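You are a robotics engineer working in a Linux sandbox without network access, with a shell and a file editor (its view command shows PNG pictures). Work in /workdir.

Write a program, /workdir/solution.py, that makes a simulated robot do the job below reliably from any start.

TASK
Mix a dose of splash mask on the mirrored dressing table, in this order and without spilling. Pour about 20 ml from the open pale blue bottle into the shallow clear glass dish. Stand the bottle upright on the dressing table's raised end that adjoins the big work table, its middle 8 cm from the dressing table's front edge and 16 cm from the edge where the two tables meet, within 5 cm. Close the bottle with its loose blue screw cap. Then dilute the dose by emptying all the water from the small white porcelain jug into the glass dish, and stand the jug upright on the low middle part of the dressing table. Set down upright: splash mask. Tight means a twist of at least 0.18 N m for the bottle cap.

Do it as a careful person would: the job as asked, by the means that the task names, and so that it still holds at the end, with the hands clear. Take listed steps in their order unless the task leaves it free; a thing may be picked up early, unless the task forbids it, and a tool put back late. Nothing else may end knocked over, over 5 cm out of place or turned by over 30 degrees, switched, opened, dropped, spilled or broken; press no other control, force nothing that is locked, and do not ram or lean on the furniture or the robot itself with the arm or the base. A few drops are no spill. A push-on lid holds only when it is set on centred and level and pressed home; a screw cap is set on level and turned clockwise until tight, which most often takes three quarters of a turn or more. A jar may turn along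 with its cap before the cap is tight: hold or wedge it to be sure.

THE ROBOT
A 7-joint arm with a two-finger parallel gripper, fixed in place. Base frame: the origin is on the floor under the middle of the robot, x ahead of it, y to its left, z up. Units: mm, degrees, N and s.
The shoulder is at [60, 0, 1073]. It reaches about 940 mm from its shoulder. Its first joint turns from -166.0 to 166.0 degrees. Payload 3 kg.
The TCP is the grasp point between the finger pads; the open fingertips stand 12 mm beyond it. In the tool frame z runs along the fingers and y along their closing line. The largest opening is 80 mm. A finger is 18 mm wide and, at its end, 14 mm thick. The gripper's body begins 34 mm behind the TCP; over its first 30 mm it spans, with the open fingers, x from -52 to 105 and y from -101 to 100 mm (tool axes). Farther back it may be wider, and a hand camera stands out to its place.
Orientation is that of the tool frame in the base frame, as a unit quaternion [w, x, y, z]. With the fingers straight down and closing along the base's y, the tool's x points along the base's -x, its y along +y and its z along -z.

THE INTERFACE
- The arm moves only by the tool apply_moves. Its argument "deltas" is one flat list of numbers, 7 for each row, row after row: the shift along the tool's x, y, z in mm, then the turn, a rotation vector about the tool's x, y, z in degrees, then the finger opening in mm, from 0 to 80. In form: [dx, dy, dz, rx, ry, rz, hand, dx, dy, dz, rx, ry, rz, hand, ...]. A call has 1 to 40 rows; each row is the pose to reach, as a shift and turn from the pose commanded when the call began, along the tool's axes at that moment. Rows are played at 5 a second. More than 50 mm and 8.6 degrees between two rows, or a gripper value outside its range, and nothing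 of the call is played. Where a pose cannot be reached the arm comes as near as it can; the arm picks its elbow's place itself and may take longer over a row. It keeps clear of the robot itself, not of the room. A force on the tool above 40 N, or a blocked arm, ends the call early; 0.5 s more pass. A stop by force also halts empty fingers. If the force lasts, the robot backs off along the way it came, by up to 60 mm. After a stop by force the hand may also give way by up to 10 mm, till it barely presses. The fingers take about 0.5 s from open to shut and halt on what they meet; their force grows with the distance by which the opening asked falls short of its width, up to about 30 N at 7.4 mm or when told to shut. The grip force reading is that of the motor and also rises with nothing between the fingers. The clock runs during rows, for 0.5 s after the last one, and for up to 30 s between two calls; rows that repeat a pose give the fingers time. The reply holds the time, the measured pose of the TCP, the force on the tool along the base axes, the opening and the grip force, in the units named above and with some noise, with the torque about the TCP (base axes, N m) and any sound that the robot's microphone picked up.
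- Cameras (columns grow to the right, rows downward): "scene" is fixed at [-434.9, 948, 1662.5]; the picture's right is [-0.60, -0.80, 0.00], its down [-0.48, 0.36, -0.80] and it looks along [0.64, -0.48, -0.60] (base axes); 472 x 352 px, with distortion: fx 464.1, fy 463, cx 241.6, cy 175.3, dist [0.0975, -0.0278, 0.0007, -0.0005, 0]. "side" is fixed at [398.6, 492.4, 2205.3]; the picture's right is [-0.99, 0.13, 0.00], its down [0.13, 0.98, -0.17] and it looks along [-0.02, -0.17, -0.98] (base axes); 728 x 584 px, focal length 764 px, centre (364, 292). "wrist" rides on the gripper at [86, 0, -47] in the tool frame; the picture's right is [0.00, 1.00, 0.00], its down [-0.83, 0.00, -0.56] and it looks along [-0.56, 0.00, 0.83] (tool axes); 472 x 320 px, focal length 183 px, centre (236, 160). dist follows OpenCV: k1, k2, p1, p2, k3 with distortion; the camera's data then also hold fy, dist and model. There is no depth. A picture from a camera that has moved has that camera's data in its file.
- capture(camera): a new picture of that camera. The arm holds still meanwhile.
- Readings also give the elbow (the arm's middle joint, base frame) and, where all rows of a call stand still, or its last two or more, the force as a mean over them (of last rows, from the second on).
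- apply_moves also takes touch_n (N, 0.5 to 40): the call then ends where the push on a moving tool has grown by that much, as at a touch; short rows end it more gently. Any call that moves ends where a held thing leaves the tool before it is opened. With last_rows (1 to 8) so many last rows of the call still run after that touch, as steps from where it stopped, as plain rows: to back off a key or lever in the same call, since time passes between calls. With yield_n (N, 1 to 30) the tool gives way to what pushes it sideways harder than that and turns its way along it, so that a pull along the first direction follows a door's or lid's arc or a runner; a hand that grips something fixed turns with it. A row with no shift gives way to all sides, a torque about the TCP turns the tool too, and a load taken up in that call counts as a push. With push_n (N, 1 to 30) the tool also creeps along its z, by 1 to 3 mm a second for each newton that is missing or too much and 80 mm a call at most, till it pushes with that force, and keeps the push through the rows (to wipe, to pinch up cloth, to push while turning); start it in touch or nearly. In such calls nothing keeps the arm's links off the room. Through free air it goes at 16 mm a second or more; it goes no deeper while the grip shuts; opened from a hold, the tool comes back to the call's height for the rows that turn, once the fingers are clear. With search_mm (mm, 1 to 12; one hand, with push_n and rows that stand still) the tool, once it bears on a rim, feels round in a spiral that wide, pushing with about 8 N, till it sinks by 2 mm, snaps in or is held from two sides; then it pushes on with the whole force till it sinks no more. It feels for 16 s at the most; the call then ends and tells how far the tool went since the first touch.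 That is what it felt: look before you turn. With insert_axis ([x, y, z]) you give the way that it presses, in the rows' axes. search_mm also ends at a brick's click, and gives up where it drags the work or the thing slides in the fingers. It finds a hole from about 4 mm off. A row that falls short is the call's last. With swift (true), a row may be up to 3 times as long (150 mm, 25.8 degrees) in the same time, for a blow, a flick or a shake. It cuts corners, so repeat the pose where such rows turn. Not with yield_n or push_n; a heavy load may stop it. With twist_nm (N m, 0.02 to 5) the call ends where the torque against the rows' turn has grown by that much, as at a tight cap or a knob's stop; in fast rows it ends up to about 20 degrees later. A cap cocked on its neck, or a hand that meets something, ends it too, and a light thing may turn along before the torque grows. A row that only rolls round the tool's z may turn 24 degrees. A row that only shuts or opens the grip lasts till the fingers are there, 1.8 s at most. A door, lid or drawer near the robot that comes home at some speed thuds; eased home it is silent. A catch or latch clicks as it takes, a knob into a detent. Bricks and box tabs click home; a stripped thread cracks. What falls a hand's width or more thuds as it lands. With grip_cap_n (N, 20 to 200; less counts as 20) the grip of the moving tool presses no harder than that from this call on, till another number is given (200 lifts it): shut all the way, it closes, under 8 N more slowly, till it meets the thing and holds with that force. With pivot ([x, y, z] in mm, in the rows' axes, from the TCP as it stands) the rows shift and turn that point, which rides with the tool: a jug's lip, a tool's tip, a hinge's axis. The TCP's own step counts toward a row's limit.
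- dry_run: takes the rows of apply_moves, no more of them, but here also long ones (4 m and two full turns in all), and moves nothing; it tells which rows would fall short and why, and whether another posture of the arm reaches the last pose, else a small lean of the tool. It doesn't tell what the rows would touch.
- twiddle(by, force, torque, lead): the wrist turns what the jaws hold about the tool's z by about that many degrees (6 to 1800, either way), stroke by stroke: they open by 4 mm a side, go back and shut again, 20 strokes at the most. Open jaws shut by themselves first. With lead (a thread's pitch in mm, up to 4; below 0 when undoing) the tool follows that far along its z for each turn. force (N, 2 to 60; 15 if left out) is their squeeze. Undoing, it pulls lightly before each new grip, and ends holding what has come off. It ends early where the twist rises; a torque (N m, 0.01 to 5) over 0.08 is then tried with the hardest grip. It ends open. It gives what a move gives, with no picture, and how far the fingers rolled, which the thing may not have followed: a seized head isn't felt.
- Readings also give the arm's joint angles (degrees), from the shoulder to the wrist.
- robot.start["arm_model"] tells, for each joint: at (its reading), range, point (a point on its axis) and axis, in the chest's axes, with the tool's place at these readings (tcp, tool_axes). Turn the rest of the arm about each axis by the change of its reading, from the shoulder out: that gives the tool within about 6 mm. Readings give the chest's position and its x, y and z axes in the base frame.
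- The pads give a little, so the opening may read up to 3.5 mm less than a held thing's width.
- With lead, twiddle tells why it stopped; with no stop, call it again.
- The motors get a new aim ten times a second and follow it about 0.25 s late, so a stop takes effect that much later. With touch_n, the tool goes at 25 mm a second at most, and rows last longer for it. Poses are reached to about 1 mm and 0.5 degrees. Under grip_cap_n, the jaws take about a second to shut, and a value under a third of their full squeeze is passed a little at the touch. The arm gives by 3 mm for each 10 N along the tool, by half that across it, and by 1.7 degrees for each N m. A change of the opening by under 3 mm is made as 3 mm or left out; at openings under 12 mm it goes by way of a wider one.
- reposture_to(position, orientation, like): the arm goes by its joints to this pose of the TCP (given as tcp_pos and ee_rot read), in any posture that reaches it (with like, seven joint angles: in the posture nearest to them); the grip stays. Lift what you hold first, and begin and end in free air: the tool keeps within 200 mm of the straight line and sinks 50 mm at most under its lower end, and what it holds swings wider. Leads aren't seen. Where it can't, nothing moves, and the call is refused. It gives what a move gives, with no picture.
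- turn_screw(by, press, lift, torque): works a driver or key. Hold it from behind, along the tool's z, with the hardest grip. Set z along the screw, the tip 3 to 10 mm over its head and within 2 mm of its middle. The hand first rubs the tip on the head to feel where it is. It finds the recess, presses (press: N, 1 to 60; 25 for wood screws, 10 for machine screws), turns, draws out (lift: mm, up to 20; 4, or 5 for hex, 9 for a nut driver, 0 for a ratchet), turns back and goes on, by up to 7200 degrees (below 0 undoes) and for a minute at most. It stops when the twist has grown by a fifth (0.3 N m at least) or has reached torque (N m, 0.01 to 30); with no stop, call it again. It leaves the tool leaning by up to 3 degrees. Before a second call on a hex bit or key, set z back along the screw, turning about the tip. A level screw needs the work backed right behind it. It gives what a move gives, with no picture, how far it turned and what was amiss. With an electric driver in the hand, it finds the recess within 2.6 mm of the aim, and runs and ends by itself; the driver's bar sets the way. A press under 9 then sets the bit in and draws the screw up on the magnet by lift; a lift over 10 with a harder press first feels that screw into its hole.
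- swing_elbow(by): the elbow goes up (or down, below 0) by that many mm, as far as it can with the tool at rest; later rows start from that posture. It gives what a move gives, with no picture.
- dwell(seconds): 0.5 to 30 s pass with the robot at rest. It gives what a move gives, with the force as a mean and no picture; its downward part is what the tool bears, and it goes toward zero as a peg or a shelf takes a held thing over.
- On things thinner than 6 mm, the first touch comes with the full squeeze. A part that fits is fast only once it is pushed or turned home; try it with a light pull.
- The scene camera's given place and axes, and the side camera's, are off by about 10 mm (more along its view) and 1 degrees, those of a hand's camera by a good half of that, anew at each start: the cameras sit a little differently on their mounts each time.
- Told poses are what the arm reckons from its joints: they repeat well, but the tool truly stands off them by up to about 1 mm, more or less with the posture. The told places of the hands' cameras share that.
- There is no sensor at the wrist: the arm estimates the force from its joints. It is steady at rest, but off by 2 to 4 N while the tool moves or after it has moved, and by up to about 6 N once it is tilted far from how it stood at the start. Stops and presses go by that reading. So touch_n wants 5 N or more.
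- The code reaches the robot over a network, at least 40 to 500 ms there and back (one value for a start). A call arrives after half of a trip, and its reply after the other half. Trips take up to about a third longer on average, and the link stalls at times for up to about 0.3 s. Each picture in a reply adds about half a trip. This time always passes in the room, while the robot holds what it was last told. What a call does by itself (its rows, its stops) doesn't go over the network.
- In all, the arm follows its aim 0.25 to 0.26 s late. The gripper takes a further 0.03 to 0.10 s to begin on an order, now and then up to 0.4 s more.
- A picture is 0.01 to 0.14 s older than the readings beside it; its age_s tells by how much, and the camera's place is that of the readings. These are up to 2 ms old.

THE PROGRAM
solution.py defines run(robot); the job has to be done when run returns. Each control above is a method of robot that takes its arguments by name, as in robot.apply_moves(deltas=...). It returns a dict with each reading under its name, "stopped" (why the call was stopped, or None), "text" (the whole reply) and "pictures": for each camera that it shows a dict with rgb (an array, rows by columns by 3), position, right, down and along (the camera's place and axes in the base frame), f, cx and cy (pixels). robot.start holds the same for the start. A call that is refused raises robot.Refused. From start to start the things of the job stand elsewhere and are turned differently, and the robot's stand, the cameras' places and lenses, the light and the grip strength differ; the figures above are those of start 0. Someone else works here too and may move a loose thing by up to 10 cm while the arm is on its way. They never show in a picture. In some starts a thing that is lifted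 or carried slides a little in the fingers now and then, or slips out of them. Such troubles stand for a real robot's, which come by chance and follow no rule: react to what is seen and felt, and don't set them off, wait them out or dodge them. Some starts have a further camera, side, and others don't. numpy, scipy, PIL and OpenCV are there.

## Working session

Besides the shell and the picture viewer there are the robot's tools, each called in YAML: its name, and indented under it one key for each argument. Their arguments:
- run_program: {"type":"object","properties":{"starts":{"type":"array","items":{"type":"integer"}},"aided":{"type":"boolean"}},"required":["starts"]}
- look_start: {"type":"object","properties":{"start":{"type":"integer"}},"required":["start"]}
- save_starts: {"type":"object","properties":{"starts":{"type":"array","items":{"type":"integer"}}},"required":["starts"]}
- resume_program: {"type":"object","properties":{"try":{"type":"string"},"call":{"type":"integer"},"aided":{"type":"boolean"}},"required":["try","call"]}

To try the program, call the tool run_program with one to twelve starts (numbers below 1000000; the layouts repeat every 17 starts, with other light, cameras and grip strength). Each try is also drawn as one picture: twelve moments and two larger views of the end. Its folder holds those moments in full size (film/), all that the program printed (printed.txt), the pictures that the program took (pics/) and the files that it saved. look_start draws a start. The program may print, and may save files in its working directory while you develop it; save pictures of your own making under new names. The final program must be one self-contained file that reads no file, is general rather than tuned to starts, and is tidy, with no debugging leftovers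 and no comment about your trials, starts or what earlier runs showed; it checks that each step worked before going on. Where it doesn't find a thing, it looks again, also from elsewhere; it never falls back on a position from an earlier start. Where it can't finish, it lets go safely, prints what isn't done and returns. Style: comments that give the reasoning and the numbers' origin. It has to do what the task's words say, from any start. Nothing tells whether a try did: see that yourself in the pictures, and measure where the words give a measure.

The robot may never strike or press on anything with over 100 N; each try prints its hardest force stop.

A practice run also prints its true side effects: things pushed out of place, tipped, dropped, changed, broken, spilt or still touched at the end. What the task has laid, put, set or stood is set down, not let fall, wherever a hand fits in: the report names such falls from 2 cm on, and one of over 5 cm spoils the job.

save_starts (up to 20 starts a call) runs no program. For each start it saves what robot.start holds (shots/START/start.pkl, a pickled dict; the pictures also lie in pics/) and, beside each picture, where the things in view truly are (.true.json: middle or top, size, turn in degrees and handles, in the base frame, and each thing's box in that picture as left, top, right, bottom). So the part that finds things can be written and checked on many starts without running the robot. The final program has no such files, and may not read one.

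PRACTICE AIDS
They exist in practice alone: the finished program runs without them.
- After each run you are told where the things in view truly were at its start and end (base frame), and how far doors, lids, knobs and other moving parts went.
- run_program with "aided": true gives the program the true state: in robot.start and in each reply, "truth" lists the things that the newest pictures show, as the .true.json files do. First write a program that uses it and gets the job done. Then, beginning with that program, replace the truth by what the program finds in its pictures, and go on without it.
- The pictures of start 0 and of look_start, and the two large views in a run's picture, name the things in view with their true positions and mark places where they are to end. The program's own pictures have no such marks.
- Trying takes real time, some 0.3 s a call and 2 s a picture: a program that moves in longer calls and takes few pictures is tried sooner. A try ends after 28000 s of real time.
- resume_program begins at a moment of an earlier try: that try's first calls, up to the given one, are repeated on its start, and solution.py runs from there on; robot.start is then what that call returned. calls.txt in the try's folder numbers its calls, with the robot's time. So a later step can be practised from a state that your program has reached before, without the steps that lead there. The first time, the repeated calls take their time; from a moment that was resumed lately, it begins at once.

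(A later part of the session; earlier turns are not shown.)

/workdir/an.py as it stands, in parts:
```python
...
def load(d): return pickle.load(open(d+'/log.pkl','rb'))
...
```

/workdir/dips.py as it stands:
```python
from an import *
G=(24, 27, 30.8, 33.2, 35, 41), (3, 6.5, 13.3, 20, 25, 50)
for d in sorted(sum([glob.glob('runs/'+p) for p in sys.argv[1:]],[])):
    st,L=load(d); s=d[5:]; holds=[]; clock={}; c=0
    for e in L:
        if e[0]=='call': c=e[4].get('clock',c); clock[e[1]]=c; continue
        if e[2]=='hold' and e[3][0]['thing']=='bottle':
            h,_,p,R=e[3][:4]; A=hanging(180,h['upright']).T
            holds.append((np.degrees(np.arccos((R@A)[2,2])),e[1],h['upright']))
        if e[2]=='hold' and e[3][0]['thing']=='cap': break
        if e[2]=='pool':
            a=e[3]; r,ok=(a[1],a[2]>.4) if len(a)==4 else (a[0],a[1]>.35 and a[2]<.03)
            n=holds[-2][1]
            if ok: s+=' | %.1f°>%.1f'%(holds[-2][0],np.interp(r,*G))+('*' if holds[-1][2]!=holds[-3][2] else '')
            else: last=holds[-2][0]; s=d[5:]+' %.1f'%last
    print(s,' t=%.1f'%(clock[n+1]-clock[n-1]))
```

run_program:
  starts: [3013,3014,3015,3016,3017,41001,41002,41003,41004,41005,41006,41007]

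```text
start 3013: the program ran to its end; ended at 465 s after 318 calls; force stops 0; side effects: none; picture: runs/046_start3013/film.png
truly, at the start (base frame, mm): splash mask bottle middle [735.0, 230.0, 867.0], turned -150.0 degrees; crystal dish middle [632.0, 94.0, 770.0], turned -158.0 degrees; dressing table book end top [650.0, 300.0, 800.0], turned -180.0 degrees; small porcelain jug middle [629.0, -320.0, 795.0], turned -108.0 degrees; dressing table top top [760.0, -130.0, 754.0], turned -180.0 degrees; torn mask sachet middle [670.0, -45.0, 758.0], its own corners [[740.0, -110.0, 757.0], [744.0, 15.0, 757.0], [603.0, 19.0, 760.0], [597.0, -105.0, 759.0]], 100% lying open; used backing paper middle [694.0, -49.0, 763.0], its own corners [[631.0, -7.0, 764.0], [645.0, -5.0, 764.0], [683.0, -101.0, 765.0], [668.0, -103.0, 761.0]], 58% lying open
truly, at the end (base frame, mm): splash mask bottle middle [645.0, 261.0, 867.0], turned -1.0 degrees; crystal dish middle [632.0, 94.0, 770.0], turned -158.0 degrees; dressing table book end top [650.0, 300.0, 800.0], turned -180.0 degrees; small porcelain jug middle [643.0, -230.0, 795.0], turned -82.0 degrees; dressing table top top [760.0, -130.0, 754.0], turned -180.0 degrees; bottle cap middle [645.0, 261.0, 932.0], turned -77.0 degrees; jar lid middle [766.0, 268.0, 829.0], turned -90.0 degrees; small glass jar middle [766.0, 268.0, 816.0], turned -90.0 degrees; book cover middle [888.0, 290.0, 886.0], turned to -0.0 degrees (shut 0.0, open 175.0); black hardback book middle [886.0, 290.0, 878.0], turned 180.0 degrees; green hardback book middle [886.0, 304.0, 852.0], turned -180.0 degrees; jar lid middle [715.0, 490.0, 839.0], turned -90.0 degrees; gold bead bracelet middle [859.0, 123.0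, 839.0], turned -140.0 degrees; beige paperback book middle [887.0, 304.0, 825.0], turned 179.0 degrees; clay mask jar middle [715.0, 490.0, 821.0], turned -90.0 degrees; white paperback book middle [881.0, 307.0, 809.0], turned -179.0 degrees
truly, parts that move: dressing table top right drawer slides from 0 (shut) to 273 (open) mm: 0 at the start, 0 to 0 on the way, 0 at the end; dressing table wide drawer slides from 0 (shut) to 257 (open) mm: 0 at the start, 0 to 0 on the way, 0 at the end; floss case lid turns from 0 (shut) to 115 (open) degrees: -0 at the start, -0 to -0 on the way, -0 at the end; book cover turns from 0 (shut) to 175 (open) degrees: -0 at the start, -0 to -0 on the way, -0 at the end; dressing table top left drawer slides from 0 (shut) to 273 (open) mm: 0 at the start, 0 to 0 on the way, 0 at the end; jewelry box top drawer slides from 0 (shut) to 95 (open) mm: 0 at the start, 0 to 0 on the way, 0 at the end
poured 19 ml
done

start 3014: the program ran to its end; ended at 534 s after 333 calls; force stops 0; side effects: none; picture: runs/046_start3014/film.png
truly, at the start (base frame, mm): splash mask bottle middle [349.0, 716.0, 867.0], turned 55.0 degrees; crystal dish middle [354.0, 566.0, 770.0], turned -135.0 degrees; dressing table book end top [212.0, 707.0, 800.0], turned -135.0 degrees; small porcelain jug middle [685.0, 223.0, 795.0], turned 134.0 degrees; dressing table top top [594.0, 481.0, 754.0], turned -135.0 degrees; torn-off sachet strip middle [580.0, 419.0, 754.0], its own corners [[599.0, 467.0, 754.0], [538.0, 380.0, 754.0], [553.0, 362.0, 754.0], [624.0, 464.0, 754.0]], 100% lying open; torn mask sachet middle [470.0, 477.0, 758.0], its own corners [[565.0, 481.0, 757.0], [480.0, 572.0, 757.0], [377.0, 475.0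, 760.0], [461.0, 384.0, 759.0]], 100% lying open; used backing paper middle [490.0, 492.0, 763.0], its own corners [[416.0, 476.0, 764.0], [425.0, 488.0, 764.0], [519.0, 447.0, 765.0], [509.0, 435.0, 761.0]], 58% lying open
truly, at the end (base frame, mm): splash mask bottle middle [236.0, 676.0, 867.0], turned -155.0 degrees; crystal dish middle [354.0, 566.0, 770.0], turned -135.0 degrees; dressing table book end top [212.0, 707.0, 800.0], turned -135.0 degrees; small porcelain jug middle [583.0, 327.0, 795.0], turned -35.0 degrees; dressing table top top [594.0, 481.0, 754.0], turned -135.0 degrees; bottle cap middle [236.0, 676.0, 932.0], turned -30.0 degrees; jar lid middle [316.0, 766.0, 829.0], turned -45.0 degrees; small glass jar middle [316.0, 766.0, 816.0], turned -45.0 degrees; book cover middle [388.0, 868.0, 886.0], turned to -0.0 degrees (shut 0.0, open 175.0); black hardback book middle [387.0, 867.0, 878.0], turned -135.0 degrees; green hardback book middle [377.0, 876.0, 852.0], turned -135.0 degrees; jar lid middle [124.0, 887.0, 839.0], turned -45.0 degrees; gold bead bracelet middle [485.0, 730.0, 839.0], turned -95.0 degrees; beige paperback book middle [376.0, 877.0, 825.0], turned -136.0 degrees; clay mask jar middle [124.0, 887.0, 821.0], turned -45.0 degrees; white paperback book middle [371.0, 876.0, 809.0], turned -134.0 degrees
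truly, parts that move: dressing table top right drawer slides from 0 (shut) to 273 (open) mm: 0 at the start, 0 to 0 on the way, 0 at the end; floss case lid turns from 0 (shut) to 115 (open) degrees: -0 at the start, -0 to -0 on the way, -0 at the end; book cover turns from 0 (shut) to 175 (open) degrees: -0 at the start, -0 to -0 on the way, -0 at the end; dressing table top left drawer slides from 0 (shut) to 273 (open) mm: 0 at the start, 0 to 0 on the way, 0 at the end; jewelry box top drawer slides from 0 (shut) to 95 (open) mm: 0 at the start, 0 to 0 on the way, 0 at the end; dressing table wide drawer slides from 0 (shut) to 257 (open) mm: 0 at the start, 0 to 0 on the way, 0 at the end
poured 19 ml
trouble with emptying the jug: the jug has slid too far in the fingers
done

start 3015: the program ran to its end; ended at 468 s after 323 calls; force stops 0; side effects: none; picture: runs/046_start3015/film.png
truly, at the start (base frame, mm): splash mask bottle middle [247.0, 720.0, 867.0], turned -138.0 degrees; crystal dish middle [353.0, 495.0, 770.0], turned -135.0 degrees; dressing table book end top [212.0, 636.0, 800.0], turned -135.0 degrees; small porcelain jug middle [605.0, 237.0, 795.0], turned -135.0 degrees; dressing table top top [594.0, 410.0, 754.0], turned -135.0 degrees; bottle cap middle [170.0, 665.0, 815.0], turned -135.0 degrees; jar lid middle [316.0, 696.0, 829.0], turned -45.0 degrees; small glass jar middle [316.0, 696.0, 816.0], turned -45.0 degrees; bamboo stirrer middle [21.0, 743.0, 803.0], turned 48.0 degrees; jar lid middle [124.0, 817.0, 839.0], turned -45.0 degrees
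truly, at the end (base frame, mm): splash mask bottle middle [236.0, 609.0, 867.0], turned 12.0 degrees; crystal dish middle [353.0, 495.0, 770.0], turned -135.0 degrees; dressing table book end top [212.0, 636.0, 800.0], turned -135.0 degrees; small porcelain jug middle [580.0, 261.0, 795.0], turned -37.0 degrees; dressing table top top [594.0, 410.0, 754.0], turned -135.0 degrees; bottle cap middle [236.0, 609.0, 932.0], turned -33.0 degrees; jar lid middle [316.0, 696.0, 829.0], turned -45.0 degrees; small glass jar middle [316.0, 696.0, 816.0], turned -45.0 degrees; book cover middle [387.0, 797.0, 886.0], turned to -0.0 degrees (shut 0.0, open 175.0); black hardback book middle [387.0, 796.0, 878.0], turned -135.0 degrees; jar lid middle [124.0, 817.0, 839.0], turned -45.0 degrees; green hardback book middle [376.0, 806.0, 852.0], turned -135.0 degrees; gold bead bracelet middle [485.0, 659.0, 839.0], turned -95.0 degrees; beige paperback book middle [376.0, 807.0, 825.0], turned -135.0 degrees; clay mask jar middle [124.0, 817.0, 821.0], turned -45.0 degrees; white paperback book middle [371.0, 805.0, 809.0], turned -134.0 degrees
truly, parts that move: dressing table top right drawer slides from 0 (shut) to 273 (open) mm: 0 at the start, 0 to 0 on the way, 0 at the end; dressing table wide drawer slides from 0 (shut) to 257 (open) mm: 0 at the start, 0 to 0 on the way, 0 at the end; floss case lid turns from 0 (shut) to 115 (open) degrees: -0 at the start, -0 to -0 on the way, -0 at the end; book cover turns from 0 (shut) to 175 (open) degrees: -0 at the start, -0 to -0 on the way, -0 at the end; dressing table top left drawer slides from 0 (shut) to 273 (open) mm: 0 at the start, 0 to 0 on the way, 0 at the end; jewelry box top drawer slides from 0 (shut) to 95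 (open) mm: 0 at the start, 0 to 0 on the way, 0 at the end
poured 20 ml
done

start 3016: the program ran to its end; ended at 462 s after 320 calls; force stops 0; side effects: none; picture: runs/046_start3016/film.png
truly, at the start (base frame, mm): splash mask bottle middle [217.0, 749.0, 867.0], turned 121.0 degrees; crystal dish middle [300.0, 545.0, 770.0], turned 123.0 degrees; dressing table book end top [177.0, 672.0, 800.0], turned -135.0 degrees; small porcelain jug middle [580.0, 245.0, 795.0], turned -41.0 degrees; dressing table top top [559.0, 446.0, 754.0], turned -135.0 degrees
truly, at the end (base frame, mm): splash mask bottle middle [199.0, 645.0, 867.0], turned -90.0 degrees; crystal dish middle [300.0, 545.0, 770.0], turned 123.0 degrees; dressing table book end top [177.0, 672.0, 800.0], turned -135.0 degrees; small porcelain jug middle [545.0, 296.0, 795.0], turned -37.0 degrees; dressing table top top [559.0, 446.0, 754.0], turned -135.0 degrees; bottle cap middle [199.0, 645.0, 932.0], turned -32.0 degrees; jar lid middle [281.0, 731.0, 829.0], turned -45.0 degrees; small glass jar middle [281.0, 731.0, 816.0], turned -45.0 degrees; book cover middle [352.0, 832.0, 886.0], turned to -0.0 degrees (shut 0.0, open 175.0); black hardback book middle [351.0, 832.0, 878.0], turned -135.0 degrees; green hardback book middle [341.0, 841.0, 852.0], turned -135.0 degrees; jar lid middle [88.0, 852.0, 839.0], turned -45.0 degrees; beige paperback book middle [341.0, 842.0, 825.0], turned -135.0 degrees; gold bead bracelet middle [450.0, 694.0, 839.0], turned -95.0 degrees; clay mask jar middle [88.0, 852.0, 821.0], turned -45.0 degrees; white paperback book middle [335.0, 840.0, 809.0], turned -134.0 degrees
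truly, parts that move: dressing table top right drawer slides from 0 (shut) to 273 (open) mm: 0 at the start, 0 to 0 on the way, 0 at the end; floss case lid turns from 0 (shut) to 115 (open) degrees: -0 at the start, -0 to -0 on the way, -0 at the end; jewelry box top drawer slides from 0 (shut) to 95 (open) mm: 0 at the start, 0 to 0 on the way, 0 at the end; book cover turns from 0 (shut) to 175 (open) degrees: -0 at the start, -0 to -0 on the way, -0 at the end; dressing table top left drawer slides from 0 (shut) to 273 (open) mm: 0 at the start, 0 to 0 on the way, 0 at the end; dressing table wide drawer slides from 0 (shut) to 257 (open) mm: 0 at the start, 0 to 0 on the way, 0 at the end
poured 21 ml
done

start 3017: the program ran to its end; ended at 502 s after 359 calls; force stops 2, the hardest at 40 N; side effects: none; picture: runs/046_start3017/film.png
truly, at the start (base frame, mm): splash mask bottle middle [685.0, 230.0, 867.0], turned -150.0 degrees; crystal dish middle [605.0, 72.0, 770.0], turned -92.0 degrees; dressing table book end top [600.0, 300.0, 800.0], turned 180.0 degrees; small porcelain jug middle [684.0, -393.0, 795.0], turned 39.0 degrees; dressing table top top [710.0, -130.0, 754.0], turned 180.0 degrees; bottle cap middle [590.0, 350.0, 815.0], turned 180.0 degrees; bamboo stirrer middle [541.0, 510.0, 803.0], turned 3.0 degrees; mask brush middle [530.0, 565.0, 804.0], turned -4.0 degrees; jar lid middle [665.0, 490.0, 839.0], turned -90.0 degrees; clay mask jar middle [665.0, 490.0, 821.0], turned -90.0 degrees
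truly, at the end (base frame, mm): splash mask bottle middle [597.0, 258.0, 867.0], turned -12.0 degrees; crystal dish middle [605.0, 72.0, 770.0], turned -92.0 degrees; dressing table book end top [600.0, 300.0, 800.0], turned 180.0 degrees; small porcelain jug middle [594.0, -229.0, 795.0], turned -79.0 degrees; dressing table top top [710.0, -130.0, 754.0], turned 180.0 degrees; bottle cap middle [597.0, 258.0, 932.0], turned -83.0 degrees; jar lid middle [716.0, 268.0, 829.0], turned -90.0 degrees; small glass jar middle [716.0, 268.0, 816.0], turned -90.0 degrees; book cover middle [838.0, 289.0, 886.0], turned to -0.0 degrees (shut 0.0, open 175.0); black hardback book middle [836.0, 289.0, 878.0], turned 180.0 degrees; green hardback book middle [836.0, 303.0, 852.0], turned -180.0 degrees; jar lid middle [665.0, 490.0, 839.0], turned -90.0 degrees; gold bead bracelet middle [809.0, 123.0, 839.0], turned -140.0 degrees; beige paperback book middle [837.0, 304.0, 825.0], turned 179.0 degrees; clay mask jar middle [665.0, 490.0, 821.0], turned -90.0 degrees; white paperback book middle [832.0, 306.0, 809.0], turned -179.0 degrees
truly, parts that move: dressing table top right drawer slides from 0 (shut) to 273 (open) mm: 0 at the start, 0 to 0 on the way, 0 at the end; dressing table wide drawer slides from 0 (shut) to 257 (open) mm: 0 at the start, 0 to 0 on the way, 0 at the end; floss case lid turns from 0 (shut) to 115 (open) degrees: -0 at the start, -0 to -0 on the way, -0 at the end; book cover turns from 0 (shut) to 175 (open) degrees: -0 at the start, -0 to -0 on the way, -0 at the end; dressing table top left drawer slides from 0 (shut) to 273 (open) mm: 0 at the start, 0 to 0 on the way, 0 at the end; jewelry box top drawer slides from 0 (shut) to 95 (open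) mm: 0 at the start, 0 to 0 on the way, 0 at the end
poured 19 ml
done

start 41001: the program ran to its end; ended at 432 s after 293 calls; force stops 0; side effects: none; picture: runs/046_start41001/film.png
truly, at the start (base frame, mm): splash mask bottle middle [651.0, 202.0, 867.0], turned 12.0 degrees; crystal dish middle [537.0, 96.0, 770.0], turned -79.0 degrees; dressing table book end top [550.0, 300.0, 800.0], turned 180.0 degrees; small porcelain jug middle [524.0, -241.0, 795.0], turned -6.0 degrees; dressing table top top [660.0, -130.0, 754.0], turned 180.0 degrees; flower stopper middle [741.0, -34.0, 851.0], turned -128.0 degrees; purple stone middle [792.0, 67.0, 888.0], turned -156.0 degrees; gold beaded ring middle [740.0, 62.0, 837.0], turned 180.0 degrees; jar lid middle [649.0, 60.0, 774.0], turned -90.0 degrees; used backing paper middle [594.0, -49.0, 763.0], its own corners [[531.0, -7.0, 764.0], [545.0, -5.0, 764.0], [583.0, -101.0, 765.0], [568.0, -103.0, 761.0]], 58% lying open; gold bead bracelet middle [759.0, 123.0, 839.0], turned -140.0 degrees; torn mask sachet middle [570.0, -45.0, 758.0], its own corners [[640.0, -110.0, 757.0], [644.0, 15.0, 757.0], [503.0, 19.0, 760.0], [497.0, -105.0, 759.0]], 100% lying open; floss case lid middle [708.0, 17.0, 783.0], turned to -0.0 degrees (shut 0.0, open 115.0); jewelry box top drawer middle [784.0, 100.0, 837.0], slid to 0.0 (shut 0.0, open 95.0); black jar middle [649.0, 60.0, 766.0], turned -90.0 degrees; perfume bottle middle [744.0, -33.0, 795.0], turned -128.0 degrees
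truly, at the end (base frame, mm): splash mask bottle middle [544.0, 261.0, 867.0], turned 162.0 degrees; crystal dish middle [537.0, 96.0, 770.0], turned -79.0 degrees; dressing table book end top [550.0, 300.0, 800.0], turned 180.0 degrees; small porcelain jug middle [542.0, -229.0, 795.0], turned -78.0 degrees; dressing table top top [660.0, -130.0, 754.0], turned 180.0 degrees; bottle cap middle [544.0, 261.0, 932.0], turned -79.0 degrees; jar lid middle [666.0, 268.0, 829.0], turned -90.0 degrees; small glass jar middle [666.0, 268.0, 816.0], turned -90.0 degrees; book cover middle [788.0, 289.0, 886.0], turned to -0.0 degrees (shut 0.0, open 175.0); black hardback book middle [786.0, 289.0, 878.0], turned 180.0 degrees; green hardback book middle [786.0, 303.0, 852.0], turned -180.0 degrees; jar lid middle [615.0, 490.0, 839.0], turned -90.0 degrees; gold bead bracelet middle [759.0, 123.0, 839.0], turned -140.0 degrees; beige paperback book middle [787.0, 304.0, 825.0], turned 179.0 degrees; clay mask jar middle [615.0, 490.0, 821.0], turned -90.0 degrees; white paperback book middle [782.0, 306.0, 809.0], turned -179.0 degrees
truly, parts that move: floss case lid turns from 0 (shut) to 115 (open) degrees: -0 at the start, -0 to -0 on the way, -0 at the end; jewelry box top drawer slides from 0 (shut) to 95 (open) mm: 0 at the start, 0 to 0 on the way, 0 at the end; dressing table top right drawer slides from 0 (shut) to 273 (open) mm: 0 at the start, 0 to 0 on the way, 0 at the end; dressing table wide drawer slides from 0 (shut) to 257 (open) mm: 0 at the start, 0 to 0 on the way, 0 at the end; book cover turns from 0 (shut) to 175 (open) degrees: -0 at the start, -0 to -0 on the way, -0 at the end; dressing table top left drawer slides from 0 (shut) to 273 (open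) mm: 0 at the start, 0 to 0 on the way, 0 at the end
poured 20 ml
done

start 41002: the program ran to its end; ended at 681 s after 382 calls; force stops 3, the hardest at 40 N; side effects: none; picture: runs/046_start41002/film.png
truly, at the start (base frame, mm): splash mask bottle middle [322.0, 577.0, 867.0], turned -105.0 degrees; crystal dish middle [379.0, 407.0, 770.0], turned 141.0 degrees; dressing table book end top [212.0, 566.0, 800.0], turned -135.0 degrees; small porcelain jug middle [605.0, 167.0, 795.0], turned -135.0 degrees; dressing table top top [594.0, 339.0, 754.0], turned -135.0 degrees; torn mask sachet middle [470.0, 336.0, 758.0], its own corners [[565.0, 340.0, 757.0], [480.0, 431.0, 757.0], [377.0, 334.0, 760.0], [461.0, 242.0, 759.0]], 100% lying open; used backing paper middle [490.0, 351.0, 763.0], its own corners [[416.0, 335.0, 764.0], [425.0, 347.0, 764.0], [519.0, 306.0, 765.0], [509.0, 294.0, 761.0]], 58% lying open; torn-off sachet strip middle [580.0, 278.0, 754.0], its own corners [[599.0, 326.0, 754.0], [538.0, 239.0, 754.0], [553.0, 221.0, 754.0], [624.0, 323.0, 754.0]], 100% lying open
truly, at the end (base frame, mm): splash mask bottle middle [240.0, 533.0, 867.0], turned 36.0 degrees; crystal dish middle [379.0, 407.0, 770.0], turned 141.0 degrees; dressing table book end top [212.0, 566.0, 800.0], turned -135.0 degrees; small porcelain jug middle [580.0, 187.0, 795.0], turned -34.0 degrees; dressing table top top [594.0, 339.0, 754.0], turned -135.0 degrees; bottle cap middle [240.0, 533.0, 932.0], turned -41.0 degrees; jar lid middle [316.0, 625.0, 829.0], turned -45.0 degrees; small glass jar middle [316.0, 625.0, 816.0], turned -45.0 degrees; book cover middle [388.0, 726.0, 886.0], turned to -0.0 degrees (shut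 0.0, open 175.0); black hardback book middle [387.0, 725.0, 878.0], turned -135.0 degrees; green hardback book middle [377.0, 735.0, 852.0], turned -135.0 degrees; jar lid middle [124.0, 746.0, 839.0], turned -45.0 degrees; gold bead bracelet middle [485.0, 588.0, 839.0], turned -95.0 degrees; beige paperback book middle [376.0, 736.0, 825.0], turned -136.0 degrees; clay mask jar middle [124.0, 746.0, 821.0], turned -45.0 degrees; white paperback book middle [371.0, 734.0, 809.0], turned -134.0 degrees
truly, parts that move: dressing table top right drawer slides from 0 (shut) to 273 (open) mm: 0 at the start, 0 to 0 on the way, 0 at the end; floss case lid turns from 0 (shut) to 115 (open) degrees: -0 at the start, -0 to -0 on the way, -0 at the end; book cover turns from 0 (shut) to 175 (open) degrees: -0 at the start, -0 to -0 on the way, -0 at the end; dressing table top left drawer slides from 0 (shut) to 273 (open) mm: 0 at the start, 0 to 0 on the way, 0 at the end; jewelry box top drawer slides from 0 (shut) to 95 (open) mm: 0 at the start, 0 to 0 on the way, 0 at the end; dressing table wide drawer slides from 0 (shut) to 257 (open) mm: 0 at the start, 0 to 0 on the way, 0 at the end
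poured 21 ml
done

start 41003: the program ran to its end; ended at 535 s after 324 calls; force stops 0; side effects: none; picture: runs/046_start41003/film.png
truly, at the start (base frame, mm): splash mask bottle middle [281.0, 706.0, 867.0], turned 153.0 degrees; crystal dish middle [358.0, 468.0, 770.0], turned 107.0 degrees; dressing table book end top [247.0, 601.0, 800.0], turned -135.0 degrees; small porcelain jug middle [640.0, 202.0, 795.0], turned -135.0 degrees; dressing table top top [629.0, 375.0, 754.0], turned -135.0 degrees; bottle cap middle [205.0, 629.0, 815.0], turned -135.0 degrees; bamboo stirrer middle [57.0, 707.0, 803.0], turned 48.0 degrees; mask brush middle [10.0, 739.0, 804.0], turned 41.0 degrees; jar lid middle [159.0, 781.0, 839.0], turned -45.0 degrees
truly, at the end (base frame, mm): splash mask bottle middle [276.0, 575.0, 867.0], turned -56.0 degrees; crystal dish middle [358.0, 468.0, 770.0], turned 107.0 degrees; dressing table book end top [247.0, 601.0, 800.0], turned -135.0 degrees; small porcelain jug middle [616.0, 224.0, 795.0], turned -36.0 degrees; dressing table top top [629.0, 375.0, 754.0], turned -135.0 degrees; bottle cap middle [276.0, 575.0, 932.0], turned -29.0 degrees; jar lid middle [352.0, 660.0, 829.0], turned -45.0 degrees; small glass jar middle [352.0, 660.0, 816.0], turned -45.0 degrees; book cover middle [423.0, 762.0, 886.0], turned to -0.0 degrees (shut 0.0, open 175.0); black hardback book middle [422.0, 761.0, 878.0], turned -135.0 degrees; green hardback book middle [412.0, 770.0, 852.0], turned -135.0 degrees; jar lid middle [159.0, 781.0, 839.0], turned -45.0 degrees; gold bead bracelet middle [520.0, 624.0, 839.0], turned -95.0 degrees; beige paperback book middle [412.0, 772.0, 825.0], turned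 -135.0 degrees; clay mask jar middle [159.0, 781.0, 821.0], turned -45.0 degrees; white paperback book middle [406.0, 770.0, 809.0], turned -134.0 degrees
truly, parts that move: dressing table top right drawer slides from 0 (shut) to 273 (open) mm: 0 at the start, 0 to 0 on the way, 0 at the end; dressing table wide drawer slides from 0 (shut) to 257 (open) mm: 0 at the start, 0 to 0 on the way, 0 at the end; floss case lid turns from 0 (shut) to 115 (open) degrees: -0 at the start, -0 to -0 on the way, -0 at the end; book cover turns from 0 (shut) to 175 (open) degrees: -0 at the start, -0 to -0 on the way, -0 at the end; dressing table top left drawer slides from 0 (shut) to 273 (open) mm: 0 at the start, 0 to 0 on the way, 0 at the end; jewelry box top drawer slides from 0 (shut) to 95 (open) mm: 0 at the start, 0 to 0 on the way, 0 at the end
poured 19 ml
done

start 41004: the program ran to its end; ended at 531 s after 352 calls; force stops 2, the hardest at 40 N; side effects: none; picture: runs/046_start41004/film.png
truly, at the start (base frame, mm): splash mask bottle middle [354.0, 571.0, 867.0], turned 102.0 degrees; crystal dish middle [334.0, 422.0, 770.0], turned 141.0 degrees; dressing table book end top [212.0, 566.0, 800.0], turned -135.0 degrees; small porcelain jug middle [662.0, 83.0, 795.0], turned 124.0 degrees; dressing table top top [594.0, 340.0, 754.0], turned -135.0 degrees
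truly, at the end (base frame, mm): splash mask bottle middle [237.0, 536.0, 867.0], turned -117.0 degrees; crystal dish middle [334.0, 422.0, 770.0], turned 141.0 degrees; dressing table book end top [212.0, 566.0, 800.0], turned -135.0 degrees; small porcelain jug middle [580.0, 187.0, 795.0], turned -36.0 degrees; dressing table top top [594.0, 340.0, 754.0], turned -135.0 degrees; bottle cap middle [237.0, 536.0, 932.0], turned -38.0 degrees; jar lid middle [316.0, 625.0, 829.0], turned -45.0 degrees; small glass jar middle [316.0, 625.0, 816.0], turned -45.0 degrees; book cover middle [387.0, 726.0, 886.0], turned to -0.0 degrees (shut 0.0, open 175.0); black hardback book middle [387.0, 725.0, 878.0], turned -135.0 degrees; green hardback book middle [376.0, 735.0, 852.0], turned -135.0 degrees; jar lid middle [124.0, 746.0, 839.0], turned -45.0 degrees; gold bead bracelet middle [485.0, 588.0, 839.0], turned -95.0 degrees; beige paperback book middle [376.0, 736.0, 825.0], turned -135.0 degrees; clay mask jar middle [124.0, 746.0, 821.0], turned -45.0 degrees; white paperback book middle [371.0, 734.0, 809.0], turned -134.0 degrees
truly, parts that move: dressing table top right drawer slides from 0 (shut) to 273 (open) mm: 0 at the start, 0 to 0 on the way, 0 at the end; floss case lid turns from 0 (shut) to 115 (open) degrees: -0 at the start, -0 to -0 on the way, -0 at the end; book cover turns from 0 (shut) to 175 (open) degrees: -0 at the start, -0 to -0 on the way, -0 at the end; dressing table top left drawer slides from 0 (shut) to 273 (open) mm: 0 at the start, 0 to 0 on the way, 0 at the end; jewelry box top drawer slides from 0 (shut) to 95 (open) mm: 0 at the start, 0 to 0 on the way, 0 at the end; dressing table wide drawer slides from 0 (shut) to 257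 (open) mm: 0 at the start, 0 to 0 on the way, 0 at the end
poured 20 ml
done

start 41005: the program ran to its end; ended at 633 s after 344 calls; force stops 1, the hardest at 40 N; side effects: none; picture: runs/046_start41005/film.png
truly, at the start (base frame, mm): splash mask bottle middle [379.0, 663.0, 867.0], turned -135.0 degrees; crystal dish middle [367.0, 544.0, 770.0], turned -62.0 degrees; dressing table book end top [247.0, 672.0, 800.0], turned -135.0 degrees; small porcelain jug middle [650.0, 233.0, 795.0], turned -114.0 degrees; dressing table top top [629.0, 445.0, 754.0], turned -135.0 degrees; bottle cap middle [205.0, 700.0, 815.0], turned -135.0 degrees; bamboo stirrer middle [57.0, 778.0, 803.0], turned 48.0 degrees; jar lid middle [352.0, 731.0, 829.0], turned -45.0 degrees; jar lid middle [159.0, 852.0, 839.0], turned -45.0 degrees; small glass jar middle [352.0, 731.0, 816.0], turned -45.0 degrees; mask brush middle [10.0, 809.0, 804.0], turned 41.0 degrees; clay mask jar middle [159.0, 852.0, 821.0], turned -45.0 degrees
truly, at the end (base frame, mm): splash mask bottle middle [279.0, 641.0, 867.0], turned 9.0 degrees; crystal dish middle [367.0, 544.0, 770.0], turned -62.0 degrees; dressing table book end top [247.0, 672.0, 800.0], turned -135.0 degrees; small porcelain jug middle [616.0, 293.0, 795.0], turned -35.0 degrees; dressing table top top [629.0, 445.0, 754.0], turned -135.0 degrees; bottle cap middle [279.0, 641.0, 932.0], turned -35.0 degrees; jar lid middle [352.0, 731.0, 829.0], turned -45.0 degrees; small glass jar middle [352.0, 731.0, 816.0], turned -45.0 degrees; book cover middle [423.0, 832.0, 886.0], turned to -0.0 degrees (shut 0.0, open 175.0); black hardback book middle [422.0, 831.0, 878.0], turned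 -135.0 degrees; green hardback book middle [412.0, 841.0, 852.0], turned -135.0 degrees; jar lid middle [159.0, 852.0, 839.0], turned -45.0 degrees; gold bead bracelet middle [520.0, 694.0, 839.0], turned -95.0 degrees; beige paperback book middle [412.0, 842.0, 825.0], turned -136.0 degrees; clay mask jar middle [159.0, 852.0, 821.0], turned -45.0 degrees; white paperback book middle [406.0, 840.0, 809.0], turned -134.0 degrees
truly, parts that move: dressing table top right drawer slides from 0 (shut) to 273 (open) mm: 0 at the start, 0 to 0 on the way, 0 at the end; floss case lid turns from 0 (shut) to 115 (open) degrees: -0 at the start, -0 to -0 on the way, -0 at the end; book cover turns from 0 (shut) to 175 (open) degrees: -0 at the start, -0 to -0 on the way, -0 at the end; dressing table top left drawer slides from 0 (shut) to 273 (open) mm: 0 at the start, 0 to 0 on the way, 0 at the end; jewelry box top drawer slides from 0 (shut) to 95 (open) mm: 0 at the start, 0 to 0 on the way, 0 at the end; dressing table wide drawer slides from 0 (shut) to 257 (open) mm: 0 at the start, 0 to 0 on the way, 0 at the end
poured 19 ml
done

start 41006: the program ran to its end; ended at 472 s after 308 calls; force stops 0; side effects: none; picture: runs/046_start41006/film.png
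truly, at the start (base frame, mm): splash mask bottle middle [286.0, 683.0, 867.0], turned -105.0 degrees; crystal dish middle [318.0, 530.0, 770.0], turned -135.0 degrees; dressing table book end top [177.0, 672.0, 800.0], turned -135.0 degrees; small porcelain jug middle [623.0, 188.0, 795.0], turned 161.0 degrees; dressing table top top [559.0, 446.0, 754.0], turned -135.0 degrees
truly, at the end (base frame, mm): splash mask bottle middle [201.0, 641.0, 867.0], turned 45.0 degrees; crystal dish middle [318.0, 530.0, 770.0], turned -135.0 degrees; dressing table book end top [177.0, 672.0, 800.0], turned -135.0 degrees; small porcelain jug middle [547.0, 293.0, 795.0], turned -33.0 degrees; dressing table top top [559.0, 446.0, 754.0], turned -135.0 degrees; bottle cap middle [201.0, 641.0, 932.0], turned -32.0 degrees; jar lid middle [281.0, 731.0, 829.0], turned -45.0 degrees; small glass jar middle [281.0, 731.0, 816.0], turned -45.0 degrees; book cover middle [352.0, 832.0, 886.0], turned to -0.0 degrees (shut 0.0, open 175.0); black hardback book middle [351.0, 832.0, 878.0], turned -135.0 degrees; green hardback book middle [341.0, 841.0, 852.0], turned -135.0 degrees; jar lid middle [88.0, 852.0, 839.0], turned -45.0 degrees; gold bead bracelet middle [450.0, 694.0, 839.0], turned -95.0 degrees; beige paperback book middle [341.0, 842.0, 825.0], turned -135.0 degrees; clay mask jar middle [88.0, 852.0, 821.0], turned -45.0 degrees; white paperback book middle [335.0, 840.0, 809.0], turned -134.0 degrees
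truly, parts that move: dressing table top right drawer slides from 0 (shut) to 273 (open) mm: 0 at the start, 0 to 0 on the way, 0 at the end; floss case lid turns from 0 (shut) to 115 (open) degrees: -0 at the start, -0 to -0 on the way, -0 at the end; book cover turns from 0 (shut) to 175 (open) degrees: -0 at the start, -0 to -0 on the way, -0 at the end; dressing table top left drawer slides from 0 (shut) to 273 (open) mm: 0 at the start, 0 to 0 on the way, 0 at the end; jewelry box top drawer slides from 0 (shut) to 95 (open) mm: 0 at the start, 0 to 0 on the way, 0 at the end; dressing table wide drawer slides from 0 (shut) to 257 (open) mm: 0 at the start, 0 to 0 on the way, 0 at the end; dressing table second right drawer slides from 0 (shut) to 273 (open) mm: 0 at the start, 0 to 0 on the way, 0 at the end
poured 19 ml
done

start 41007: the program ran to its end; ended at 469 s after 327 calls; force stops 0; side effects: none; picture: runs/046_start41007/film.png
truly, at the start (base frame, mm): splash mask bottle middle [385.0, 591.0, 867.0], turned 107.0 degrees; crystal dish middle [402.0, 466.0, 770.0], turned 38.0 degrees; dressing table book end top [247.0, 601.0, 800.0], turned -135.0 degrees; small porcelain jug middle [728.0, 123.0, 795.0], turned 52.0 degrees; dressing table top top [629.0, 375.0, 754.0], turned -135.0 degrees; bottle cap middle [205.0, 629.0, 815.0], turned -135.0 degrees; bamboo stirrer middle [57.0, 707.0, 803.0], turned 48.0 degrees; jar lid middle [352.0, 660.0, 829.0], turned -45.0 degrees; small glass jar middle [352.0, 660.0, 816.0], turned -45.0 degrees; jar lid middle [159.0, 781.0, 839.0], turned -45.0 degrees; mask brush middle [10.0, 739.0, 804.0], turned 41.0 degrees; clay mask jar middle [159.0, 781.0, 821.0],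 turned -45.0 degrees
truly, at the end (base frame, mm): splash mask bottle middle [270.0, 570.0, 867.0], turned -102.0 degrees; crystal dish middle [402.0, 466.0, 770.0], turned 38.0 degrees; dressing table book end top [247.0, 601.0, 800.0], turned -135.0 degrees; small porcelain jug middle [614.0, 222.0, 795.0], turned -36.0 degrees; dressing table top top [629.0, 375.0, 754.0], turned -135.0 degrees; bottle cap middle [270.0, 570.0, 932.0], turned -32.0 degrees; jar lid middle [352.0, 660.0, 829.0], turned -45.0 degrees; small glass jar middle [352.0, 660.0, 816.0], turned -45.0 degrees; book cover middle [423.0, 762.0, 886.0], turned to -0.0 degrees (shut 0.0, open 175.0); black hardback book middle [422.0, 761.0, 878.0], turned -135.0 degrees; jar lid middle [159.0, 781.0, 839.0], turned -45.0 degrees; green hardback book middle [412.0, 770.0, 852.0], turned -135.0 degrees; gold bead bracelet middle [520.0, 624.0, 839.0], turned -95.0 degrees; beige paperback book middle [412.0, 772.0, 825.0], turned -135.0 degrees; clay mask jar middle [159.0, 781.0, 821.0], turned -45.0 degrees; white paperback book middle [406.0, 770.0, 809.0], turned -134.0 degrees
truly, parts that move: dressing table top right drawer slides from 0 (shut) to 273 (open) mm: 0 at the start, 0 to 0 on the way, 0 at the end; dressing table wide drawer slides from 0 (shut) to 257 (open) mm: 0 at the start, 0 to 0 on the way, 0 at the end; floss case lid turns from 0 (shut) to 115 (open) degrees: -0 at the start, -0 to -0 on the way, -0 at the end; book cover turns from 0 (shut) to 175 (open) degrees: -0 at the start, -0 to -0 on the way, -0 at the end; dressing table top left drawer slides from 0 (shut) to 273 (open) mm: 0 at the start, 0 to 0 on the way, 0 at the end; jewelry box top drawer slides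 from 0 (shut) to 95 (open) mm: 0 at the start, 0 to 0 on the way, 0 at the end; dressing table second right drawer slides from 0 (shut) to 273 (open) mm: 0 at the start, 0 to 0 on the way, 0 at the end
poured 24 ml
done
```

```bash
cd /workdir && cat an.py | head -40; cat r4.py | head -40; cat runs/046_start41007/pics/074_wrist.json 2>/dev/null | head -c 600; python dips.py '034_*' '035_*' '036_*' '040_*' 2>&1 | cut -c1-200
```

```text
import pickle,sys,glob,numpy as np
sys.path.insert(0,'src')
from d_hold import *
NAMES = {'bottle': 'splash mask bottle', 'cap': 'bottle cap', 'dish': 'crystal dish', 'jug': 'small porcelain jug'}
np.set_printoptions(suppress=True,precision=1,linewidth=200)
def load(d): return pickle.load(open(d+'/log.pkl','rb'))
def true_place(T,n,ctx):
    t=T.get(NAMES[n])
    if not t: return np.full(3,np.nan)
    c=np.array(t['centre'])
    if n=='jug': c=c+5.5*heading(t['yaw'])
    return ctx['axes'].T@(c-ctx['origin'])
def pose(e,ctx):
    w,*x=e['ee_rot']; return ctx['axes'].T@(np.array(e['tcp_pos'])-ctx['origin']), ctx['axes'].T@Rotation.from_quat(x+[w]).as_matrix()
def fmt(x):
    if isinstance(x,(float,np.floating)): return '%.2f'%x
    if isinstance(x,(list,tuple)): return '['+' '.join(fmt(y) for y in x)+']'
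    return str(x)[:70]
def show(d,tags=None):
    st,L=load(d); print('==',d); clock=0
    for e in L:
        if e[0]=='call':
            r=e[4]; clock=r.get('clock',clock)
            if (not tags or 'stop' in tags) and ((r['stopped'] and 'touch_n' not in e[3]) or 'out of reach' in r['text']): print(e[1],'STOP',r['stopped'],[l for l in r['text'].split('\n') if 'reach' in l],r.get('joint angles'))
            continue
        _,n,tag,a,ctx=e; T=ctx['T']
        if tags and tag not in tags: continue
        s=f'{n} {clock:.0f}s {tag} '
        if tag in('coarse','close','fine','last','dish'):
            s+=f'{a[0]} {a[1][:2]} err {(a[1]-true_place(T,a[0],ctx))[:2]} score {a[2]:.2f}'
        elif tag=='hold':
            h,_,p,R,o=a[:5]; t=T.get(NAMES[h['thing']]); th={'bottle':BOTTLE,'jug':JUG,'cap':CAP}[h['thing']]
            A=hanging(180,h['upright']).T; c=h['foot']+A@[5.5 if h['thing']=='jug' and h['upright']>40 else 0,0,th.height/2]
            if t:
                tc=ctx['axes'].T@(np.array(t['centre'])-ctx['origin'])
                if h['thing']=='jug': tc=true_place(T,'jug',ctx) if h['upright']<40 else tc; c=h['foot']+A@[-5.5 if h['upright']>40 else 0,0,th.height/2]
                s+=f"{h['thing']} true-belief {R.T@(tc-p)-c} tilt {t['tilt']} belief {np.degrees(np.arccos((R@A)[2,2])):.1f} open {o} "+' '.join(fmt(x) for x in a[5:])
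        elif tag=='shot':
            b,c=T[NAMES['bottle']],T[NAMES['cap']]; s+=f"{b['centre']} {c['centre']} yaw {c['yaw']} rel {(c['yaw']-b['yaw']+180)%360-180} tilt {b['tilt']}"
        elif tag=='handle':
from an import *
for d in sorted(glob.glob('runs/03[3-7]*')+glob.glob('runs/04*')):
    if 'start16' in d and d<'runs/035': continue
    try: st,L=load(d)
    except Exception: continue
    out=[];prev=None;clock=0
    for e in L:
        if e[0]=='call': clock=e[4].get('clock',clock); continue
        if e[2]=='take': prev=np.zeros(2); t0=clock; k=0
        if e[2]=='hold':
            m=e[3][5]; k+=1
            if np.abs(m-prev).max()>2: out.append(f"{e[3][0]['thing']}{'S' if e[3][0]['upright']>40 else 'T'}#{k}@{clock-t0:.0f}s {m-prev}")
            prev=m
    if out: print(d[5:],'; '.join(out))
034_start16 80.2 | 81.7°>5.9 | 83.1°>12.5 | 84.6°>19.8  t=2.4
034_start39 81.7 | 83.1°>5.9 | 84.6°>8.9 | 86.3°>14.4 | 86.9°>21.8  t=2.4
034_start40 81.4 | 83.3°>6.1 | 84.5°>9.5 | 86.1°>16.7 | 86.1°>19.3*  t=2.6
034_start41 81.4 | 83.0°>7.7 | 84.4°>12.4 | 85.7°>18.1 | 86.0°>22.4  t=2.1
034_start42 86.0 | 87.2°>7.4 | 88.9°>12.5 | 90.1°>19.7  t=1.9
034_start43 84.6 | 86.1°>9.7 | 87.5°>15.6 | 88.1°>19.8  t=2.0
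034_start44 80.0 | 81.3°>8.0 | 83.1°>11.8 | 84.2°>15.7 | 84.6°>22.0  t=2.7
034_start45 85.7 | 87.6°>7.9 | 88.8°>13.8 | 85.9°>13.8* | 88.8°>20.4  t=2.7
034_start46 85.9 | 87.4°>7.9 | 88.9°>11.8 | 88.5°>15.3* | 89.4°>20.7  t=1.8
034_start47 84.4 | 86.1°>6.5 | 87.6°>11.6 | 89.0°>18.3 | 89.0°>21.5  t=1.8
034_start48 85.8 | 87.5°>9.6 | 88.9°>16.1 | 89.4°>23.5  t=2.2
034_start49 85.9 | 87.1°>6.8 | 88.9°>12.5 | 89.9°>19.3  t=1.8
035_start16 81.7 | 83.1°>10.6 | 84.5°>16.0 | 84.8°>17.0 | 84.6°>19.0  t=2.4
035_start50 85.9 | 87.5°>6.6 | 89.3°>12.4 | 89.9°>16.2 | 90.3°>20.0  t=2.8
035_start51 81.7 | 82.9°>9.6 | 84.6°>16.2 | 84.1°>17.4* | 83.9°>17.4 | 83.8°>17.1 | 84.1°>17.8 | 84.1°>18.0 | 84.3°>18.4  t=2.0
035_start52 86.1 | 87.6°>7.5 | 89.4°>11.9 | 90.1°>15.8 | 90.5°>19.3  t=1.7
036_start1 84.5 | 86.0°>10.6 | 87.7°>18.4  t=2.5
036_start2 83.3 | 84.6°>8.2 | 86.0°>13.9 | 86.8°>20.0  t=2.1
036_start3 82.8 | 84.5°>8.8 | 85.9°>13.5 | 87.0°>20.4  t=2.7
036_start5 83.0 | 84.6°>10.4 | 86.0°>15.5 | 86.3°>19.1  t=2.3
040_start2011 83.1 | 84.9°>8.7 | 86.3°>13.3 | 87.1°>18.6  t=2.1
040_start2014 79.9 | 81.8°>7.3 | 82.8°>11.2 | 84.3°>15.9 | 84.6°>18.6  t=2.1
```

```bash
cd /workdir && cat > d1.py <<'E'
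from an import *
import json,re,os
from PIL import Image
G=(24, 27, 30.8, 33.2, 35, 41), (3, 6.5, 13.3, 20, 25, 50)
def pic(d,n):
    j=json.load(open(f'{d}/pics/{n:03d}_wrist.json')); j['rgb']=np.array(Image.open(f'{d}/pics/{n:03d}_wrist.png').convert('RGB')); return j
if __name__=='__main__':
  for d in sorted(sum([glob.glob('runs/'+p) for p in sys.argv[1:]],[])):
    C=[l.split() for l in open(d+'/calls.txt') if l[0].isdigit()]
    s=d[5:]
    for i,c in enumerate(C[:170]):
        if c[3]=='capture' and C[i-1][3]=='dwell' and C[i-2][3]=='apply_moves':
            k=i-3 if C[i-3][3]=='capture' else i-4
            j=pic(d,int(C[k][0])); s+=' %s:%.1f(%.1fs)'%(c[0],np.degrees(np.arctan2(-j['along'][2],-j['down'][2])),float(C[i-2][1])-float(C[k-1][1]))
    print(s)
E
python d1.py 046_start41007 041_start3010 042_start2011; cat runs/046_start41007/pics/002_wrist.json
```

```text
{"position": [59.5, 339.0, 1247.7], "right": [-0.9855, 0.1696, 0.0038], "down": [0.1423, 0.8144, 0.5627], "along": [0.0924, 0.5551, -0.8266], "f": 183.2, "cx": 236.0, "cy": 160.0, "age_s": 0.039}Traceback (most recent call last):
  File "/workdir/d1.py", line 14, in <module>
    j=pic(d,int(C[k][0])); s+=' %s:%.1f(%.1fs)'%(c[0],np.degrees(np.arctan2(-j['along'][2],-j['down'][2])),float(C[i-2][1])-float(C[k-1][1]))
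  File "/workdir/d1.py", line 6, in pic
    j=json.load(open(f'{d}/pics/{n:03d}_wrist.json')); j['rgb']=np.array(Image.open(f'{d}/pics/{n:03d}_wrist.png').convert('RGB')); return j
                ~~~~^^^^^^^^^^^^^^^^^^^^^^^^^^^^^^^^
FileNotFoundError: [Errno 2] No such file or directory: 'runs/041_start3010/pics/064_wrist.json'
```

```bash
cd /workdir && sed -n 58,70p runs/041_start3010/calls.txt | tr '\n' ';'; head -2 runs/041_start3010/calls.txt; cat > d1.py <<'E'
from an import *
import json,re,os
from PIL import Image
G=(24, 27, 30.8, 33.2, 35, 41), (3, 6.5, 13.3, 20, 25, 50)
def pic(d,n):
    j=json.load(open(f'{d}/pics/{n:03d}_wrist.json')); j['rgb']=np.array(Image.open(f'{d}/pics/{n:03d}_wrist.png').convert('RGB')); return j
def dipsof(d):
    C=[l.split() for l in open(d+'/calls.txt') if l[0].isdigit()]; out=[]
    for i,c in enumerate(C[:170]):
        if i>4 and c[3]=='capture' and C[i-1][3]=='dwell' and C[i-2][3]=='apply_moves':
            k=i-3 if C[i-3][3]=='capture' else i-4
            j=pic(d,int(C[k][0])); out.append((int(c[0]),np.degrees(np.arctan2(-j['along'][2],-j['down'][2])),float(C[i-2][1])-float(C[k-1][1])))
    return out
if __name__=='__main__':
  for d in sorted(sum([glob.glob('runs/'+p) for p in sys.argv[1:]],[])):
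    print(d[5:],' '.join('%d:%.1f(%.1fs)'%x for x in dipsof(d)))
E
sed -i "s/out=\[\]$/out=[]/; s/if i>4 and c\[3\]=='capture' and C\[i-1\]\[3\]=='dwell' and C\[i-2\]\[3\]=='apply_moves':/if i>4 and c[3]=='capture' and C[i-1][3]=='dwell' and C[i-2][3]=='apply_moves' and 'capture' in (C[i-3][3],C[i-4][3]):/" d1.py; python d1.py 046_start41007 041_start3010 042_start2011
```

```text
58 107.4 s capture;59 109.4 s dwell;60 111.1 s apply_moves;61 113.3 s dwell;62 113.5 s capture;63 117.3 s apply_moves;64 117.5 s capture;65 119.5 s dwell;66 121.2 s apply_moves;67 123.4 s dwell;68 123.6 s capture;69 127.4 s apply_moves;70 127.6 s capture;1 4.2 s apply_moves
2 4.4 s captureTraceback (most recent call last):
  File "/workdir/d1.py", line 16, in <module>
    print(d[5:],' '.join('%d:%.1f(%.1fs)'%x for x in dipsof(d)))
                                                     ~~~~~~^^^
  File "/workdir/d1.py", line 12, in dipsof
    j=pic(d,int(C[k][0])); out.append((int(c[0]),np.degrees(np.arctan2(-j['along'][2],-j['down'][2])),float(C[i-2][1])-float(C[k-1][1])))
  File "/workdir/d1.py", line 6, in pic
    j=json.load(open(f'{d}/pics/{n:03d}_wrist.json')); j['rgb']=np.array(Image.open(f'{d}/pics/{n:03d}_wrist.png').convert('RGB')); return j
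                ~~~~^^^^^^^^^^^^^^^^^^^^^^^^^^^^^^^^
FileNotFoundError: [Errno 2] No such file or directory: 'runs/041_start3010/pics/064_wrist.json'
```

```bash
cd /workdir && ls runs/041_start3010/pics/*wrist.png | sed 's/.*\///; s/_wrist.png//' | tr '\n' ' '; echo; grep capture runs/041_start3010/calls.txt | cut -d' ' -f1 | tr '\n' ' '
```

```text
000 002 005 007 010 015 020 023 025 028 030 034 036 039 043 045 047 051 053 058 060 063 065 068 070 073 078 080 085 088 092 095 099 102 106 109 112 122 124 126 130 132 134 139 147 149 151 154 157 159 161 237 239 241 245 247 249 252 260 262 265 274 276 278 281 283 288 290 292 294 296 298 301 303 305 307 309 311 313 316 318 320 322 324 333 335 337 342 345 347 
2 4 6 8 12 16 18 20 22 24 27 29 31 34 36 38 40 42 46 48 50 52 54 56 58 62 64 68 70 74 76 80 82 86 88 91 99 101 103 106 108 110 114 121 123 125 128 130 132 134 204 206 208 211 213 215 218 225 227 230 238 240 242 245 247 251 253 255 257 259 261 263 265 267 269 271 273 275 277 279 281 283 285 293 295 297 302 304 306 
```

```bash
cd /workdir && cat > d1.py <<'E'
from an import *
import json,re,os
from PIL import Image
G=(24, 27, 30.8, 33.2, 35, 41), (3, 6.5, 13.3, 20, 25, 50)
def pics(d):
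    C=[l.split() for l in open(d+'/calls.txt') if l[0].isdigit()]
    F=sorted(glob.glob(d+'/pics/*_wrist.png'))[1:]; N=[int(c[0]) for c in C if c[3]=='capture']
    assert len(F)==len(N),(len(F),len(N))
    return C,dict(zip(N,F))
def pic(f):
    j=json.load(open(f[:-3]+'json')); j['rgb']=np.array(Image.open(f).convert('RGB')); return j
def dipsof(d):
    C,P=pics(d); out=[]
    for i,c in enumerate(C[:170]):
        if i>4 and c[3]=='capture' and C[i-1][3]=='dwell' and C[i-2][3]=='apply_moves' and 'capture' in (C[i-3][3],C[i-4][3]):
            k=i-3 if C[i-3][3]=='capture' else i-4
            j=pic(P[int(C[k][0])]); out.append((P[int(c[0])],np.degrees(np.arctan2(-j['along'][2],-j['down'][2])),float(C[i-2][1])-float(C[k-1][1])))
    return out
if __name__=='__main__':
  for d in sorted(sum([glob.glob('runs/'+p) for p in sys.argv[1:]],[])):
    print(d[5:],' '.join('%.1f(%.1fs)'%x[1:] for x in dipsof(d)[-5:]),re.findall(r'poured (\d+)',open(d+'/printed.txt').read()))
E
python d1.py '046_*' '041_*' 042_start2011
```

```text
041_start3001 128.8(4.3s) 130.3(4.3s) 131.7(4.1s) 132.8(4.1s) 133.6(4.4s) ['19']
041_start3002 133.5(3.7s) 135.1(3.5s) 136.5(3.5s) 138.0(3.6s) 138.5(3.7s) ['20']
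041_start3003 130.7(3.7s) 132.0(3.9s) 133.6(3.8s) 134.9(3.8s) 135.2(3.5s) ['21']
041_start3004 130.6(3.6s) 132.3(3.5s) 133.6(3.5s) 135.2(3.3s) 136.5(3.6s) ['19']
041_start3005 133.7(3.4s) 135.2(3.2s) 136.8(3.3s) 138.0(3.3s) 139.1(3.4s) ['20']
041_start3006 138.0(3.5s) 138.5(3.3s) 138.5(3.4s) 138.7(3.3s) 139.0(3.2s) ['21']
041_start3007 128.8(4.5s) 130.5(4.6s) 132.2(4.5s) 133.6(4.2s) 133.5(4.3s) ['19']
041_start3008 129.7(3.4s) 131.1(3.5s) 132.7(3.4s) 134.3(3.3s) 134.9(3.4s) ['19']
041_start3009 133.9(3.5s) 135.1(3.3s) 136.8(3.4s) 136.8(3.6s) 136.9(3.5s) ['19']
041_start3010 129.4(3.9s) 130.8(3.9s) 132.1(3.9s) 133.5(3.9s) 133.8(4.0s) ['23']
041_start3011 134.2(3.6s) 135.8(3.7s) 137.2(3.7s) 138.4(3.6s) 138.8(3.8s) ['19']
041_start3012 135.0(3.2s) 136.7(3.2s) 137.6(3.4s) 137.8(3.4s) 137.9(3.5s) ['18']
042_start2011 131.8(3.6s) 133.2(3.8s) 134.8(3.6s) 136.3(3.8s) 136.8(3.8s) ['22']
046_start3013 133.6(3.5s) 135.2(3.3s) 136.6(3.4s) 138.0(3.3s) 138.9(3.5s) ['19']
046_start3014 128.8(4.0s) 130.6(4.1s) 132.1(4.0s) 133.6(4.1s) 134.1(4.2s) ['19']
046_start3015 133.7(3.5s) 135.2(3.3s) 136.7(3.3s) 137.5(3.5s) 137.5(1.7s) ['20']
046_start3016 129.5(3.4s) 131.2(3.5s) 132.7(3.4s) 133.7(3.4s) 134.3(3.5s) ['21']
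046_start3017 132.0(3.4s) 133.4(3.5s) 135.0(3.2s) 136.6(3.2s) 137.8(3.4s) ['19']
046_start41001 128.9(3.6s) 130.6(3.5s) 132.0(3.6s) 133.6(3.6s) 133.7(3.6s) ['20']
046_start41002 136.4(4.6s) 136.3(4.6s) 136.5(4.8s) 136.6(4.5s) 137.1(4.6s) ['21']
046_start41003 125.1(4.0s) 126.7(4.1s) 128.3(4.2s) 129.6(4.0s) 130.7(3.8s) ['19']
046_start41004 138.0(2.1s) 136.6(3.5s) 137.8(3.7s) 138.7(3.7s) 139.0(3.5s) ['20']
046_start41005 129.0(4.7s) 130.4(4.8s) 132.0(4.6s) 133.1(4.5s) 133.1(4.4s) ['19']
046_start41006 130.7(3.6s) 131.8(3.7s) 133.4(3.7s) 134.9(3.5s) 135.8(3.6s) ['19']
046_start41007 133.7(3.4s) 135.4(3.5s) 136.7(3.2s) 138.3(3.4s) 138.3(3.1s) ['24']
```

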